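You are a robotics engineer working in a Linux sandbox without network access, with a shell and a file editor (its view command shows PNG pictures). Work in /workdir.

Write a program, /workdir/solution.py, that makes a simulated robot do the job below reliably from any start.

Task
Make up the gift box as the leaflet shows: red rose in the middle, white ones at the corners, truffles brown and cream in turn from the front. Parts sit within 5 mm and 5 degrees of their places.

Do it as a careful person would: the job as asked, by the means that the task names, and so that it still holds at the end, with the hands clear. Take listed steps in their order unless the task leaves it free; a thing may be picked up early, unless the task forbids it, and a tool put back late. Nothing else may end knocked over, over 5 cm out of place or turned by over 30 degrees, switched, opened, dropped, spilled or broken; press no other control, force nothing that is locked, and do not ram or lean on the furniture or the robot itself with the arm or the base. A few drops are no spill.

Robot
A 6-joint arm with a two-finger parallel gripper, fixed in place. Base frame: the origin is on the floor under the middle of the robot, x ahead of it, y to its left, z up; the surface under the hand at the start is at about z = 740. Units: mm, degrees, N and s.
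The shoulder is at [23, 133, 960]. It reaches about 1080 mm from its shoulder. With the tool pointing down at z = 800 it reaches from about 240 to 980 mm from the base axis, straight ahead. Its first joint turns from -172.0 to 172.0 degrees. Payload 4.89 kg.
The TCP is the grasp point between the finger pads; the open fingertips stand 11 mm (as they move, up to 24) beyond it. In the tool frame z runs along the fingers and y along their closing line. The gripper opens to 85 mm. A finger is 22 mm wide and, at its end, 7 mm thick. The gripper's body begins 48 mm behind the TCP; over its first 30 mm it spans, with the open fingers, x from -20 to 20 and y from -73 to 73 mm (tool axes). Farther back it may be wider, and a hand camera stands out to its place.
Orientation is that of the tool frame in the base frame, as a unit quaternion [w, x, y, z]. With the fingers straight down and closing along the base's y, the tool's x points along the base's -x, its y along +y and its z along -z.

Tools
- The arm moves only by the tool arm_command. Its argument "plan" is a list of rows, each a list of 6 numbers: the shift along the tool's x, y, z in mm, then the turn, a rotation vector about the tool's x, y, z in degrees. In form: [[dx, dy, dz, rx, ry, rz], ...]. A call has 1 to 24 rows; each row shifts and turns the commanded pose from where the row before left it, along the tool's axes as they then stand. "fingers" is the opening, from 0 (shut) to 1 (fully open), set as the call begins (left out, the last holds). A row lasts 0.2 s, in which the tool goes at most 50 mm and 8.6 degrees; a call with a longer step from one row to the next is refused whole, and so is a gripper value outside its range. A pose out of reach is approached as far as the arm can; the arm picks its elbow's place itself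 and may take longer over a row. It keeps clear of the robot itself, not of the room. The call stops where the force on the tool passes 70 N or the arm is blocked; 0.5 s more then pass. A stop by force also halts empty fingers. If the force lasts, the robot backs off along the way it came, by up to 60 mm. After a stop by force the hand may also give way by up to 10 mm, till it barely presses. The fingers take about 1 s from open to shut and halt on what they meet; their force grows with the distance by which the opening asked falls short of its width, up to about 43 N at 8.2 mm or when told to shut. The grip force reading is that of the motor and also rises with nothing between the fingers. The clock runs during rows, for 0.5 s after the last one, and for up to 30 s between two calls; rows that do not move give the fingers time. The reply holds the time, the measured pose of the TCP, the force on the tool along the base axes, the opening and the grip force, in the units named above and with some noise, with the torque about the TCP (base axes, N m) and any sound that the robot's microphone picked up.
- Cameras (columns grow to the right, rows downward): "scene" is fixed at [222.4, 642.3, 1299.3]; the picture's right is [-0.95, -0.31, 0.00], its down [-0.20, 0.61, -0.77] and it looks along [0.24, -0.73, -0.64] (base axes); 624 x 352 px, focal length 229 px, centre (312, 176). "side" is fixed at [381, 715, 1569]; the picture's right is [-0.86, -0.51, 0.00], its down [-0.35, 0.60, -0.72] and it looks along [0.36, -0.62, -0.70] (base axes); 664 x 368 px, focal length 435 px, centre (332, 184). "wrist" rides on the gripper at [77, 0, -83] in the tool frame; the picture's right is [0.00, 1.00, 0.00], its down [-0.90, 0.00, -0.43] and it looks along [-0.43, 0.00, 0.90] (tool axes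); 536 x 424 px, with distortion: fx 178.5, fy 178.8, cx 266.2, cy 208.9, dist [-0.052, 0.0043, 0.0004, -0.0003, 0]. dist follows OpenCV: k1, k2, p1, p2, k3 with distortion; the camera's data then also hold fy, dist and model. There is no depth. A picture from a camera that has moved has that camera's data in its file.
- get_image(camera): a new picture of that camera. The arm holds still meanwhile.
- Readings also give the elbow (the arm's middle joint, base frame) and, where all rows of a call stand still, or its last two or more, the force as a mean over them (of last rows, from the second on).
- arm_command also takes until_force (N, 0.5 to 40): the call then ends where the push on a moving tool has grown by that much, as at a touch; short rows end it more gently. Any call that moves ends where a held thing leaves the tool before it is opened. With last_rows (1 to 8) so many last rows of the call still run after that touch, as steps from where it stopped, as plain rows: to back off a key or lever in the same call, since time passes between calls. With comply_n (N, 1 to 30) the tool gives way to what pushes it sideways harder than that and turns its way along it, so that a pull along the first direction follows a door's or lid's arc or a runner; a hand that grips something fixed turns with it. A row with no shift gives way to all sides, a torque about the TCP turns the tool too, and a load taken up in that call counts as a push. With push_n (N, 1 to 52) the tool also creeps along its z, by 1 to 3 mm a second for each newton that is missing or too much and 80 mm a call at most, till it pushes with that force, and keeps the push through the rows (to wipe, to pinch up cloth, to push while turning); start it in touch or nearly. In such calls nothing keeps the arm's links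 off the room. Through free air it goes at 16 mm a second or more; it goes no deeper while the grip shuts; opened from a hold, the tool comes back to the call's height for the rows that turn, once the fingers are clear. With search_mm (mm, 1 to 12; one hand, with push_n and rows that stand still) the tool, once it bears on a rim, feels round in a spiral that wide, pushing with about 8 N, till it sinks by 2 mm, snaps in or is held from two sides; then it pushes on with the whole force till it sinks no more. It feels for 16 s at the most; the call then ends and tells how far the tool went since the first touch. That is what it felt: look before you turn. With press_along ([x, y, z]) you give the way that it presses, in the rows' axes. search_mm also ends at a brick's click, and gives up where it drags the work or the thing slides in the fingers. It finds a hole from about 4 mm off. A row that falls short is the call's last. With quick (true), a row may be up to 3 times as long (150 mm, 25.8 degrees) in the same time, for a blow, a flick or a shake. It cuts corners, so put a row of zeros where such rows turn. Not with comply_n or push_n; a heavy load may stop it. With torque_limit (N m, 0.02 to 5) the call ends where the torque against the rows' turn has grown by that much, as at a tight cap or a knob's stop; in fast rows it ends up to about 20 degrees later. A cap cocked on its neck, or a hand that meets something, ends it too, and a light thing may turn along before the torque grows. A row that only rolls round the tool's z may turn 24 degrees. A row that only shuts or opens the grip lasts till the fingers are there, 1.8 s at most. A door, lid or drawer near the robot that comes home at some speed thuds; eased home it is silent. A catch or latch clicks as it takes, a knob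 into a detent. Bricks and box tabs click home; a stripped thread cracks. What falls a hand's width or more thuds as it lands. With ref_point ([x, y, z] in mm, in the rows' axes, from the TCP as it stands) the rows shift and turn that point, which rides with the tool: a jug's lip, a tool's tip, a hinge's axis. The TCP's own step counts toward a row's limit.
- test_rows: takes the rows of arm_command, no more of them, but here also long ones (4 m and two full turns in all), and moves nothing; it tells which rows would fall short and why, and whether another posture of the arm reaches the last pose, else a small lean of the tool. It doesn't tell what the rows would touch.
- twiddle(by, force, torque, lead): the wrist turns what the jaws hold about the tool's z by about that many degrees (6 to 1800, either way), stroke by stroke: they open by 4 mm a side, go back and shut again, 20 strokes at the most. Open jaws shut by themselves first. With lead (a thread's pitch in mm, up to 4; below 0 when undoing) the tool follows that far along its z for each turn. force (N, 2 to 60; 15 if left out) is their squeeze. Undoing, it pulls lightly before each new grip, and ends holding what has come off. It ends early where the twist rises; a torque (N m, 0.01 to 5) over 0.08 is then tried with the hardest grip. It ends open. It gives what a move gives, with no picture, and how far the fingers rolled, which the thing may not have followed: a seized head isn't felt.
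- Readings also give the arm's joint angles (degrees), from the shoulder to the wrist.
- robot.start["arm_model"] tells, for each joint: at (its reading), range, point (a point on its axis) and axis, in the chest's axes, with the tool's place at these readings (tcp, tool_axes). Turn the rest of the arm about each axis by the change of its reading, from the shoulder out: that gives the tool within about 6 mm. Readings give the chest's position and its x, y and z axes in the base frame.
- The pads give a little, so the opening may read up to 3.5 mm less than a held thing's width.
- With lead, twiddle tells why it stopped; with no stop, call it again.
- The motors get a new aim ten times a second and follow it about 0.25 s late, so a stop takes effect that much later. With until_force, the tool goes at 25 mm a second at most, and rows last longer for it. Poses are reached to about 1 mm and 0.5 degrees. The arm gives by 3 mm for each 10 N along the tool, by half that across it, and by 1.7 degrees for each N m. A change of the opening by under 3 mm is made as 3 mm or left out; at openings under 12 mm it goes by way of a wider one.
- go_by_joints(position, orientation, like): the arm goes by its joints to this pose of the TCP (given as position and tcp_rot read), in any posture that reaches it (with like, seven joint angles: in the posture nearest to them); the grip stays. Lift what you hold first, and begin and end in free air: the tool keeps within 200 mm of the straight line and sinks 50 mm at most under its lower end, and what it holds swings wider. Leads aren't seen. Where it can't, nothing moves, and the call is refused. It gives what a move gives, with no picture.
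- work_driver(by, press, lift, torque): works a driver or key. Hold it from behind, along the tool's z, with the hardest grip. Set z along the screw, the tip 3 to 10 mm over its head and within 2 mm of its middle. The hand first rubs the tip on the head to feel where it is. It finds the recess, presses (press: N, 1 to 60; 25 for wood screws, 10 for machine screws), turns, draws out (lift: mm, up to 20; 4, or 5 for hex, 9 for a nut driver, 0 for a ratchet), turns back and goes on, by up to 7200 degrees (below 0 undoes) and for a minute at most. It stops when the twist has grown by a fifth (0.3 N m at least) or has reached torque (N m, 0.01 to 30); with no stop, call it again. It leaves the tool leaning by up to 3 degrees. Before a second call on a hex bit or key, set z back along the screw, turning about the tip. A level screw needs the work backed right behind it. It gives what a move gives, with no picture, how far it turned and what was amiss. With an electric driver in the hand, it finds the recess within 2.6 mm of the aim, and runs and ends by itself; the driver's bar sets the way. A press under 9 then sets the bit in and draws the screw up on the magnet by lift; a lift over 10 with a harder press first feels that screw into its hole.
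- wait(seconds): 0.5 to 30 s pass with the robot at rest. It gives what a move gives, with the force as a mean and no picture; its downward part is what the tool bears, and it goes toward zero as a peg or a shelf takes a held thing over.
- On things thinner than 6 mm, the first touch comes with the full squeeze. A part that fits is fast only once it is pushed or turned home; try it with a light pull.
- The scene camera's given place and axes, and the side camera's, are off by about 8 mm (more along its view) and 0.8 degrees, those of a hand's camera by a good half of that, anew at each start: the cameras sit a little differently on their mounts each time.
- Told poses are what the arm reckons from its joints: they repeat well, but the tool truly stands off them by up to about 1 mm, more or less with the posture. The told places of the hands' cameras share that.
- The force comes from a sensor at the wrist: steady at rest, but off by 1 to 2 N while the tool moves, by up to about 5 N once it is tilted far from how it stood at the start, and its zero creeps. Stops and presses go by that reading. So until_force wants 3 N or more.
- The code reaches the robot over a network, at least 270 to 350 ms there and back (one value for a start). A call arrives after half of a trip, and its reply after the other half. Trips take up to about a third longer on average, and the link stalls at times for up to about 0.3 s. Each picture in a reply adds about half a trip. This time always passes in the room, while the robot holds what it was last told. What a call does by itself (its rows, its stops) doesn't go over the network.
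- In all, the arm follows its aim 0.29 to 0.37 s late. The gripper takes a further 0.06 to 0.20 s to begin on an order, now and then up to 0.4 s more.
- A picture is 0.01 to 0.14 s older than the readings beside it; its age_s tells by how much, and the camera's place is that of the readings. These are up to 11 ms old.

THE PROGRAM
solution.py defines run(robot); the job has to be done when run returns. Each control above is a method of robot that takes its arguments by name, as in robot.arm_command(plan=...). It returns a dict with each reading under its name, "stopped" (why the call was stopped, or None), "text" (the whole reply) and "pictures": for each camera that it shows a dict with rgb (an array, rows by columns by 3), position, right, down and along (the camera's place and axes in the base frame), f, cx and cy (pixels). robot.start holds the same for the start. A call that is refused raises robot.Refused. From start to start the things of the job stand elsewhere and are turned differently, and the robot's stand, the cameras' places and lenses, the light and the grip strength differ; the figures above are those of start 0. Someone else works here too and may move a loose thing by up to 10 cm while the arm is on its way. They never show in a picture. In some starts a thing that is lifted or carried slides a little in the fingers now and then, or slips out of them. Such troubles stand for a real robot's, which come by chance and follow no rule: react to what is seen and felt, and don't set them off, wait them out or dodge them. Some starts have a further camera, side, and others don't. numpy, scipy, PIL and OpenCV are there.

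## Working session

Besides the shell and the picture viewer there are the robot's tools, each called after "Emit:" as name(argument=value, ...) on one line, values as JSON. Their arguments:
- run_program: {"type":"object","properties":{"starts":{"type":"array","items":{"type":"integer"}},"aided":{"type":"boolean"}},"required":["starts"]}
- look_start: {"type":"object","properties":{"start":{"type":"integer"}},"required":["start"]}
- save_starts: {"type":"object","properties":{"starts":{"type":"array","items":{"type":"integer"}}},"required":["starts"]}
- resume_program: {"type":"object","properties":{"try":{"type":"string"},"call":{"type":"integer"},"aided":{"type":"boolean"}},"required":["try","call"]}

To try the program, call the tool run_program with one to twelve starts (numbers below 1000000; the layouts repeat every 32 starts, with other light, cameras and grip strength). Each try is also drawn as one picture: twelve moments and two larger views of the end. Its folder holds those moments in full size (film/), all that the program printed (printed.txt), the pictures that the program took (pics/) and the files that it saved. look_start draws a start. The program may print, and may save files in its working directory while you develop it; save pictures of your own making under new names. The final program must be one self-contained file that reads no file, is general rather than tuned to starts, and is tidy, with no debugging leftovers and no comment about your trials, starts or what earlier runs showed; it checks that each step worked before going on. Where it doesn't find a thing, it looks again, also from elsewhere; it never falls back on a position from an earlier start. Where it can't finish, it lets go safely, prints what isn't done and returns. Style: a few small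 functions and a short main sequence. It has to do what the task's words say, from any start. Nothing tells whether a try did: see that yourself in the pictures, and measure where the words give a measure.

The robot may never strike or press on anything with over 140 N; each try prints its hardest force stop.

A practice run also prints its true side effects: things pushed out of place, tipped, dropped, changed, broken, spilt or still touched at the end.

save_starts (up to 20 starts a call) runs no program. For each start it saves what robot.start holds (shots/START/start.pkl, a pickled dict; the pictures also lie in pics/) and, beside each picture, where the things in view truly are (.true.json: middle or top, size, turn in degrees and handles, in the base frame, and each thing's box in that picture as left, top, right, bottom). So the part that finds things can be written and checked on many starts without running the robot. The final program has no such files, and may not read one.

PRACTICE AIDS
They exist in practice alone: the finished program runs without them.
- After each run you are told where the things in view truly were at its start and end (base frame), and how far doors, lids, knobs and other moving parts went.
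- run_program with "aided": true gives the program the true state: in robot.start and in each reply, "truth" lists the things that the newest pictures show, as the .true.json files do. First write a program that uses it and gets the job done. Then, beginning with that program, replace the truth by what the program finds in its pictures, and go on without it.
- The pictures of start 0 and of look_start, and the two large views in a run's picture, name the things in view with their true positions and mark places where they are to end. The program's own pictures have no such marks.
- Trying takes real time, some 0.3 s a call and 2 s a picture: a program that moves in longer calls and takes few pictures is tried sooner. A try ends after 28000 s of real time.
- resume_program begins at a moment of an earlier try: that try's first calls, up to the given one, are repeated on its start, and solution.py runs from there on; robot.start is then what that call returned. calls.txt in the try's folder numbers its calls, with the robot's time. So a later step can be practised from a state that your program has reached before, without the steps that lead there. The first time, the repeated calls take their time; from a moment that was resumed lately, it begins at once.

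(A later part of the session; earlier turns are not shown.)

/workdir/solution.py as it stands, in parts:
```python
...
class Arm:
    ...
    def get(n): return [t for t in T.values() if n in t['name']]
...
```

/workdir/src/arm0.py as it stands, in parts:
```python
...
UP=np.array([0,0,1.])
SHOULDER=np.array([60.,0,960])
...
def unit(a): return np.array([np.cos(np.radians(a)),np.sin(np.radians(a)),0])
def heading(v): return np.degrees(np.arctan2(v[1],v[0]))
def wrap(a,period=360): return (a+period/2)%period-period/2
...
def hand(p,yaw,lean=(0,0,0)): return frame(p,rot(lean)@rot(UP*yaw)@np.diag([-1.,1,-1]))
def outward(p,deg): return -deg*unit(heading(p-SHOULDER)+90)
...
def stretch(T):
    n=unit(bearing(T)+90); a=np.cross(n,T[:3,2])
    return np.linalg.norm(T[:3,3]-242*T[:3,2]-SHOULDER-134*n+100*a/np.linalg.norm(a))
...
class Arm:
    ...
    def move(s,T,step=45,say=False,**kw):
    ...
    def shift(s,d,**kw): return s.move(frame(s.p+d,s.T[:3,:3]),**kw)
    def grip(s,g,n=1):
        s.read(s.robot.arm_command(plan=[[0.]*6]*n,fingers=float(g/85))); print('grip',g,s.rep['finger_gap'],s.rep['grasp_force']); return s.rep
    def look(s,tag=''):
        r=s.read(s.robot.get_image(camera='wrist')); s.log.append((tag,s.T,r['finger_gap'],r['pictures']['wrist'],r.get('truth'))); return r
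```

```bash
cd /workdir; ls runs runs/01*_start61; cat runs/01*_start61/printed.txt runs/01*_start56/printed.txt
```

```text
runs:
002_start1
004_start0
005_start0
006_start0
007_start0
008_start0
009_start0
010_start32
010_start34
010_start35
010_start40
010_start47
010_start53
010_start56
010_start61

runs/010_start61:
calls.txt
film
film.png
pics
printed.txt
solution.py
go [ 480.5  287.7 1100. ] err [-0.4  0.  -0.4] [-0.  0. -0.] st 480 F [-0.1, 0.1, 0.1] j 108.2 -13.4 
Traceback (most recent call last):
  File "solution.py", line 51, in run
    p=560*unit(az)+UP*1100; a.move(hand(p,az,outward(p,15))); note(a.look('first'))
                                                                   ~~~~~~^^^^^^^^^
  File "solution.py", line 43, in look
    r=s.read(s.robot.get_image(camera='wrist')); s.log.append((tag,s.T,r['finger_gap'],r['pictures']['wrist'],r.get('truth'))); return r
  File "solution.py", line 28, in read
    s.rep=rep; s.T=frame(rep['position'],Rotation.from_quat(np.roll(rep['tcp_rot'],-1)).as_matrix()); s.p=s.T[:3,3]; return rep
                         ~~~^^^^^^^^^^^^
KeyError: 'position'
go [ 151.6 -539.1 1100. ] err [ 0.6 -0.1  0.1] [0.  0.2 0. ] st 507 F [0.0, -0.3, 0.0] j 103.3 -21.5 
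Traceback (most recent call last):
  File "solution.py", line 51, in run
    p=560*unit(az)+UP*1100; a.move(hand(p,az,outward(p,15))); note(a.look('first'))
                                                                   ~~~~~~^^^^^^^^^
  File "solution.py", line 43, in look
    r=s.read(s.robot.get_image(camera='wrist')); s.log.append((tag,s.T,r['finger_gap'],r['pictures']['wrist'],r.get('truth'))); return r
  File "solution.py", line 28, in read
    s.rep=rep; s.T=frame(rep['position'],Rotation.from_quat(np.roll(rep['tcp_rot'],-1)).as_matrix()); s.p=s.T[:3,3]; return rep
                         ~~~^^^^^^^^^^^^
KeyError: 'position'
```

```bash
cd /workdir; sed -i "s/r=s.read(s.robot.get_image(camera='wrist')); s.log.append((tag,s.T,r\['finger_gap'\]/r=s.robot.get_image(camera='wrist'); s.log.append((tag,s.T,s.rep['finger_gap']/" src/arm0.py solution.py; cat >> solution.py <<'E'
    for t in get('rose')[:0]: pass
    t=min(get('rose'),key=lambda t:np.hypot(*t['centre'][:2])); c=np.array([*t['centre'][:2],838.])
    yaw=heading(c)+wrap(t['yaw']+90-heading(c),180)
    a.move(hand(c+UP*80,yaw),fingers=58/85); a.move(hand(c,yaw),step=5,until_force=3)
    for g in range(55,25,-3):
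        if a.grip(g)['grasp_force']>2.5: break
    a.grip(58); a.shift(UP*120)
    c=np.array(max(get('foam'),key=lambda t:np.hypot(*t['centre'][:2]))['centre'],float)
    a.move(hand(750*unit(heading(c))+UP*950,heading(c)+150),fingers=0)
    for k in range(4):
        t=min([t for t in a.look('drag')['truth'] if 'foam' in t['name']],key=lambda t:np.linalg.norm(t['centre']-c)); c=np.array(t['centre'],float)
        u=unit(heading(c-SHOULDER)); phi=wrap(t['yaw']-heading(u),180)
        print('BAR',t['centre'],t['yaw'],t['tilt'],'r %.0f phi %.0f'%(np.hypot(*(c-SHOULDER)[:2]),phi))
        if np.hypot(*(c-SHOULDER)[:2])<880 or k==3: break
        edge=27/max(abs(np.sin(np.radians(phi))),.1)
        def pose(d,lean,z):
            H=hand([0,0,0],heading(u)+150,outward(c,lean)); H[:3,3]=c+u*d+UP*(z-c[2])-24*H[:3,2]; return H
        for d,lean in [(d,l) for d in ([edge+14] if edge<40 else [])+[20,10,0,-10,-20] for l in range(30,56,4)]:
            if max(stretch(pose(d,lean,z)) for z in (780,810))<810: break
        print('d',d,'lean',lean)
        a.move(pose(d-30,lean,860)); a.move(pose(d,lean,812)); a.look('drag'); a.move(pose(d,lean,772),step=2,until_force=3); print('tipz',(a.p+24*a.T[:3,2])[2])
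        a.shift(-UP*1.5); a.shift(-u*70,step=10); a.look('drag'); a.shift(UP*70-u*30)
    pickle.dump(a.log,open('log.pkl','wb'))
E
```

```text
(no output)
```

Emit:
run_program(starts=[61], aided=true)

```text
start 61: the program ran to its end; ended at 140 s after 82 calls; force stops 0; side effects: none; picture: runs/011_start61/film.png
truly, at the start (base frame, mm): wooden gift box middle [826.0, -19.0, 770.0], turned -89.0 degrees; plywood divider middle [651.0, -28.0, 771.0], turned -9.0 degrees; plastic liner middle [705.0, -273.0, 758.0], turned -82.0 degrees; foam bar middle [1016.0, -435.0, 762.0], turned -120.0 degrees; foam bar middle [1005.0, -235.0, 762.0], turned 4.0 degrees; foam bar middle [847.0, -437.0, 762.0], turned 0.0 degrees; short rose middle [802.0, 341.0, 795.0], turned -80.0 degrees; short rose middle [876.0, 356.0, 795.0], turned -40.0 degrees; short rose middle [754.0, 180.0, 795.0], turned 0.0 degrees; short rose middle [826.0, 194.0, 795.0], turned 40.0 degrees; short rose middle [904.0, 205.0, 795.0], turned 80.0 degrees; short rose middle [724.0, 327.0, 795.0], turned 120.0 degrees; short rose middle [887.0, 280.0, 795.0], turned 160.0 degrees; short rose middle [739.0, 252.0, 795.0], turned -160.0 degrees; short rose middle [814.0, 266.0, 795.0], turned -120.0 degrees; truffle insert middle [677.0, -490.0, 765.0], turned -8.0 degrees
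truly, at the end (base frame, mm): wooden gift box middle [826.0, -19.0, 770.0], turned -89.0 degrees; plywood divider middle [651.0, -28.0, 771.0], turned -9.0 degrees; plastic liner middle [701.0, -273.0, 758.0], turned -83.0 degrees; foam bar middle [844.0, -381.0, 762.0], turned -73.0 degrees; foam bar middle [1005.0, -235.0, 762.0], turned 4.0 degrees; foam bar middle [750.0, -442.0, 762.0], turned 17.0 degrees; short rose middle [802.0, 341.0, 795.0], turned -80.0 degrees; short rose middle [876.0, 356.0, 795.0], turned -40.0 degrees; short rose middle [754.0, 180.0, 795.0], turned 0.0 degrees; short rose middle [826.0, 194.0, 795.0], turned 40.0 degrees; short rose middle [904.0, 205.0, 795.0], turned 80.0 degrees; short rose middle [724.0, 327.0, 795.0], turned 120.0 degrees; short rose middle [887.0, 280.0, 795.0], turned 160.0 degrees; short rose middle [740.0, 252.0, 795.0], turned -160.0 degrees; short rose middle [814.0, 266.0, 795.0], turned -120.0 degrees; truffle insert middle [647.0, -495.0, 765.0], turned 10.0 degrees
 -86.2 
go [ 689.5 -295.2  950. ] err [ 0.6 -0.9  0.8] [-0.1  0.3  0.2] st 627 F [-0.6, -0.5, -0.1] j 79.4 -163.2 
BAR [1016.0, -435.0, 762.0] -120.0 0 r 1050 phi 84
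d 20 lean 42
go [ 992.3 -424.2  877.8] err [-0.2  0.4  0.9] [-0.1 -0.1  0. ] st 778 F [-0.6, -0.1, 0.2] j 36.0 -156.6 
go [1019.6 -436.6  829.8] err [ 0.6  0.  -0. ] [-0.1 -0.1  0. ] st 808 F [0.5, -0.5, 0.0] j 17.0 -156.4 
go [1019.6 -436.6  789.8] err [ 0.5 -0.3 18.9] [ 0.4 -0.1 -0.1] st 810 F [0.2, -0.2, 0.9] j 15.9 -156.2 stopped in row 13: the force on the tool changed by as much 
tipz 790.8420894757545
go [1020.1 -436.9  807.2] err [0.  0.  1.4] [-0.  -0.1 -0. ] st 809 F [-0.1, 0.0, 2.5] j 16.1 -156.2 
go [ 956.4 -407.9  808.6] err [-0.2  0.5 -0.4] [ 0.  -0.1  0.1] st 738 F [0.6, -0.2, 2.6] j 51.0 -156.7 
go [ 928.9 -395.   878.2] err [ 0.4 -0.2 -0.5] [-0.   0.1 -0.1] st 707 F [-0.5, -0.7, 0.0] j 60.0 -157.0 
BAR [971.0, -411.0, 762.0] -107.0 0 r 999 phi -83
d 41.219583130746095 lean 34
go [ 969.  -410.1  879.9] err [0.2 0.4 0. ] [-0.1  0.3 -0.2] st 771 F [0.3, -0.1, 0.8] j 38.3 -157.3 
go [ 996.3 -422.4  831.9] err [-0.2  0.3  0.5] [-0.1 -0.2  0.4] st 799 F [-0.4, 0.4, 0.4] j 25.0 -157.5 
go [ 996.3 -422.4  791.9] err [ 1.3 -0.2 10.5] [-0.1 -0.2 -0.1] st 799 F [0.0, -0.3, 1.0] j 24.0 -157.0 stopped in row 18: the force on the tool changed by as much 
tipz 782.5579160504789
go [ 997.6 -422.6  800.9] err [0.1 0.  1.7] [-0.1 -0.1 -0. ] st 799 F [0.4, -0.5, 2.7] j 24.0 -157.0 
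go [ 933.9 -393.8  802.6] err [0.6 0.6 0.9] [ 0.2  0.1 -0.1] st 728 F [2.4, -0.7, 5.3] j 53.7 -157.5 
go [ 907.2 -380.9  873.5] err [-0.7 -0.4 -2.2] [0.1 0.2 0.1] st 701 F [-0.2, -0.2, -0.1] j 61.9 -157.9 
BAR [906.0, -395.0, 762.0] -84.0 0 r 934 phi -59
d 45.5083625236511 lean 30
go [ 909.2 -396.5  880.8] err [ 0.1 -0.6  0.7] [-0.3 -0.2  0. ] st 723 F [-0.3, 0.0, 0.6] j 55.7 -158.3 
go [ 936.4 -409.2  832.8] err [-0.4  0.3 -0.4] [ 0.2  0.1 -0. ] st 749 F [-1.6, 0.7, 0.8] j 47.0 -157.9 
go [ 936.4 -409.2  792.8] err [ 0.  -0.2 10.9] [0.1 0.1 0.1] st 749 F [0.0, -0.6, 0.2] j 47.0 -157.9 stopped in row 18: the force on the tool changed by as much 
tipz 782.8786689716856
go [ 936.4 -409.4  802.2] err [0.  0.  0.9] [0. 0. 0.] st 749 F [-0.1, -0.4, 2.3] j 47.0 -157.9 
go [ 873.  -379.8  803.1] err [-0.3  0.3  0.1] [-0.2 -0.3 -0.1] st 678 F [2.2, -0.5, 3.4] j 68.2 -158.6 
go [ 845.5 -366.8  873.2] err [ 0.3  0.3 -1.2] [ 0.1  0.2 -0. ] st 650 F [0.3, -0.9, 0.3] j 74.3 -158.9 
BAR [844.0, -381.0, 762.0] -73.0 0 r 872 phi -47
```

```bash
cd /workdir; rm -rf runs/010*; ls runs/011_start61; cat runs/011_start61/printed.txt
```

```text
calls.txt
film
film.png
log.pkl
pics
printed.txt
solution.py
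go [ 480.5  287.7 1100. ] err [-0.4  0.  -0.4] [-0.  0. -0.] st 480 F [-0.1, 0.1, 0.1] j 108.2 -13.4 
go [ 631.8  496.8 1047. ] err [ 0.1 -0.4  0.2] [-0.   0.2 -0.1] st 725 F [-0.5, -0.5, 0.6] j 55.0 -91.8 
go [ 759.1  264.  1047. ] err [1.2 0.5 1. ] [ 0.3 -0.1 -0. ] st 715 F [-0.9, 0.8, -0.4] j 57.6 -93.4 
go [ 803.7    2.5 1047. ] err [-0.4  0.9  0.7] [-0.3 -0.1 -0.1] st 712 F [-0.6, 0.1, 0.2] j 59.1 -94.6 
go [ 760.7 -259.3 1047. ] err [0.8 0.1 0.4] [ 0.1 -0.1 -0. ] st 715 F [-0.7, 0.4, -0.7] j 57.7 -96.3 
go [ 634.9 -492.8 1047. ] err [ 1.5 -0.5  0.4] [0.3 0.2 0.2] st 724 F [-0.6, -0.5, 0.1] j 54.3 -97.6 
go [ 8.257e+02 -2.000e-01  9.909e+02] err [ 0.1 -1.2 -2.1] [-0.4 -0.4 -0. ] st 709 F [-1.3, -0.8, 0.3] j 60.5 -101.1 
go [825.5   8.1 951.8] err [-0.3  0.  -0.9] [ 0.1  0.2 -0. ] st 694 F [-0.3, -0.5, 0.7] j 63.5 -100.5 
go [796.    9.9 883.3] err [ 0.5 -0.2  0. ] [ 0.1 -0.  -0.2] st 645 F [-0.7, -0.3, 0.8] j 75.6 -145.6 
go [873.4  -6.9 879.2] err [ 0.2  0.2 -0. ] [-0.4  0.1  0.1] st 783 F [-0.7, 0.1, 0.5] j 33.2 -59.9 
go [853.1 -18.5 951.8] err [0. 0. 0.] [ 0.5  0.  -0.1] st 721 F [-0.9, 0.2, -0.6] j 56.2 -12.1 
go [867.3   3.3 880.4] err [-0.1 -0.5  0.3] [-0.2  0.   0.2] st 714 F [-0.7, -0.8, 0.7] j 58.2 -6.1 
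go [841.  -63.4 880.4] err [-0.2  0.1 -0.6] [ 0.  -0.3 -0.1] st 650 F [-0.5, -0.5, 0.0] j 75.0 26.2 
go [826.7 -60.6 883.3] err [-0.  -0.4  0.4] [ 0.1  0.2 -0. ] st 678 F [-0.4, -0.1, -0.1] j 67.6 74.4 
go [802.8 -33.  951.8] err [0.  0.7 0.2] [-0.1 -0.1  0.1] st 673 F [-0.8, -0.3, -0.4] j 69.3 136.0 
go [660.3  30.8 912.2] err [ 0.3 -0.1 -1. ] [ 0.2 -0.  -0.2] st 523 F [-0.6, -0.8, 0.3] j 100.5 -90.8 
go [ 764.  -264.7  892.2] err [ 0.8 -0.1  0.3] [-0.   0.3  0.3] st 663 F [-1.1, -0.4, 0.2] j 71.0 -39.1 
go [ 853.2 -409.5  900.2] err [-0.2  0.8  0.3] [0.1 0.1 0.1] st 804 F [-1.0, -0.4, -0.3] j 20.9 -36.0 
go [ 668.7 -549.   906.2] err [ 0.1  0.4 -0.2] [-0.3 -0.5 -0.2] st 733 F [-1.0, 0.6, 0.2] j 53.3 46.7 
go [ 861.4  -18.4 1012.6] err [ 0.3  0.8 -0.4] [ 0.1  0.2 -0.1] st 751 F [-0.9, -0.5, 0.1] j 46.2 -11.8 
go [790.  339.9 912. ] err [-0.9 -1.5 -0.6] [-0.2  0.1  0.1] st 721 F [-0.8, -0.3, -0.2] j 56.4 -92.9 
go [842.4 425.5 912. ] err [0.2 0.3 0.3] [0.2 0.1 0.1] st 804 F [-0.8, -0.5, -0.2] j 20.0 -92.3 
go [736.1 254.9 912. ] err [-0.5  0.   0.1] [-0.3 -0.2 -0. ] st 640 F [-1.3, -0.3, -0.3] j 77.0 -93.3 
go [754. 180. 918.] err [ 0.3  0.6 -0.4] [ 0.2 -0.2 -0.2] st 637 F [-0.7, -0.1, -0.2] j 77.9 -86.2 
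go [754. 180. 838.] err [ 0.4  0.8 -0.4] [ 0.1 -0.2 -0. ] st 616 F [-0.9, -0.3, 0.9] j 82.3 -86.2 
grip 55 55.3 0.0
grip 52 52.4 0.0
grip 49 49.6 0.3
grip 46 47.3 4.5
grip 58 58.8 0.1
go [754.4 180.9 957.7] err [-0.1  0.   0.2] [ 0.1 -0.1 -0. ] st 651 F [-0.6, -1.0, 0.2] j 74.5 -86.2 
go [ 689.5 -295.2  950. ] err [ 0.6 -0.9  0.8] [-0.1  0.3  0.2] st 627 F [-0.6, -0.5, -0.1] j 79.4 -163.2 
BAR [1016.0, -435.0, 762.0] -120.0 0 r 1050 phi 84
d 20 lean 42
go [ 992.3 -424.2  877.8] err [-0.2  0.4  0.9] [-0.1 -0.1  0. ] st 778 F [-0.6, -0.1, 0.2] j 36.0 -156.6 
go [1019.6 -436.6  829.8] err [ 0.6  0.  -0. ] [-0.1 -0.1  0. ] st 808 F [0.5, -0.5, 0.0] j 17.0 -156.4 
go [1019.6 -436.6  789.8] err [ 0.5 -0.3 18.9] [ 0.4 -0.1 -0.1] st 810 F [0.2, -0.2, 0.9] j 15.9 -156.2 stopped in row 13: the force on the tool changed by as much 
tipz 790.8420894757545
go [1020.1 -436.9  807.2] err [0.  0.  1.4] [-0.  -0.1 -0. ] st 809 F [-0.1, 0.0, 2.5] j 16.1 -156.2 
go [ 956.4 -407.9  808.6] err [-0.2  0.5 -0.4] [ 0.  -0.1  0.1] st 738 F [0.6, -0.2, 2.6] j 51.0 -156.7 
go [ 928.9 -395.   878.2] err [ 0.4 -0.2 -0.5] [-0.   0.1 -0.1] st 707 F [-0.5, -0.7, 0.0] j 60.0 -157.0 
BAR [971.0, -411.0, 762.0] -107.0 0 r 999 phi -83
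d 41.219583130746095 lean 34
go [ 969.  -410.1  879.9] err [0.2 0.4 0. ] [-0.1  0.3 -0.2] st 771 F [0.3, -0.1, 0.8] j 38.3 -157.3 
go [ 996.3 -422.4  831.9] err [-0.2  0.3  0.5] [-0.1 -0.2  0.4] st 799 F [-0.4, 0.4, 0.4] j 25.0 -157.5 
go [ 996.3 -422.4  791.9] err [ 1.3 -0.2 10.5] [-0.1 -0.2 -0.1] st 799 F [0.0, -0.3, 1.0] j 24.0 -157.0 stopped in row 18: the force on the tool changed by as much 
tipz 782.5579160504789
go [ 997.6 -422.6  800.9] err [0.1 0.  1.7] [-0.1 -0.1 -0. ] st 799 F [0.4, -0.5, 2.7] j 24.0 -157.0 
go [ 933.9 -393.8  802.6] err [0.6 0.6 0.9] [ 0.2  0.1 -0.1] st 728 F [2.4, -0.7, 5.3] j 53.7 -157.5 
go [ 907.2 -380.9  873.5] err [-0.7 -0.4 -2.2] [0.1 0.2 0.1] st 701 F [-0.2, -0.2, -0.1] j 61.9 -157.9 
BAR [906.0, -395.0, 762.0] -84.0 0 r 934 phi -59
d 45.5083625236511 lean 30
go [ 909.2 -396.5  880.8] err [ 0.1 -0.6  0.7] [-0.3 -0.2  0. ] st 723 F [-0.3, 0.0, 0.6] j 55.7 -158.3 
go [ 936.4 -409.2  832.8] err [-0.4  0.3 -0.4] [ 0.2  0.1 -0. ] st 749 F [-1.6, 0.7, 0.8] j 47.0 -157.9 
go [ 936.4 -409.2  792.8] err [ 0.  -0.2 10.9] [0.1 0.1 0.1] st 749 F [0.0, -0.6, 0.2] j 47.0 -157.9 stopped in row 18: the force on the tool changed by as much 
tipz 782.8786689716856
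go [ 936.4 -409.4  802.2] err [0.  0.  0.9] [0. 0. 0.] st 749 F [-0.1, -0.4, 2.3] j 47.0 -157.9 
go [ 873.  -379.8  803.1] err [-0.3  0.3  0.1] [-0.2 -0.3 -0.1] st 678 F [2.2, -0.5, 3.4] j 68.2 -158.6 
go [ 845.5 -366.8  873.2] err [ 0.3  0.3 -1.2] [ 0.1  0.2 -0. ] st 650 F [0.3, -0.9, 0.3] j 74.3 -158.9 
BAR [844.0, -381.0, 762.0] -73.0 0 r 872 phi -47
```

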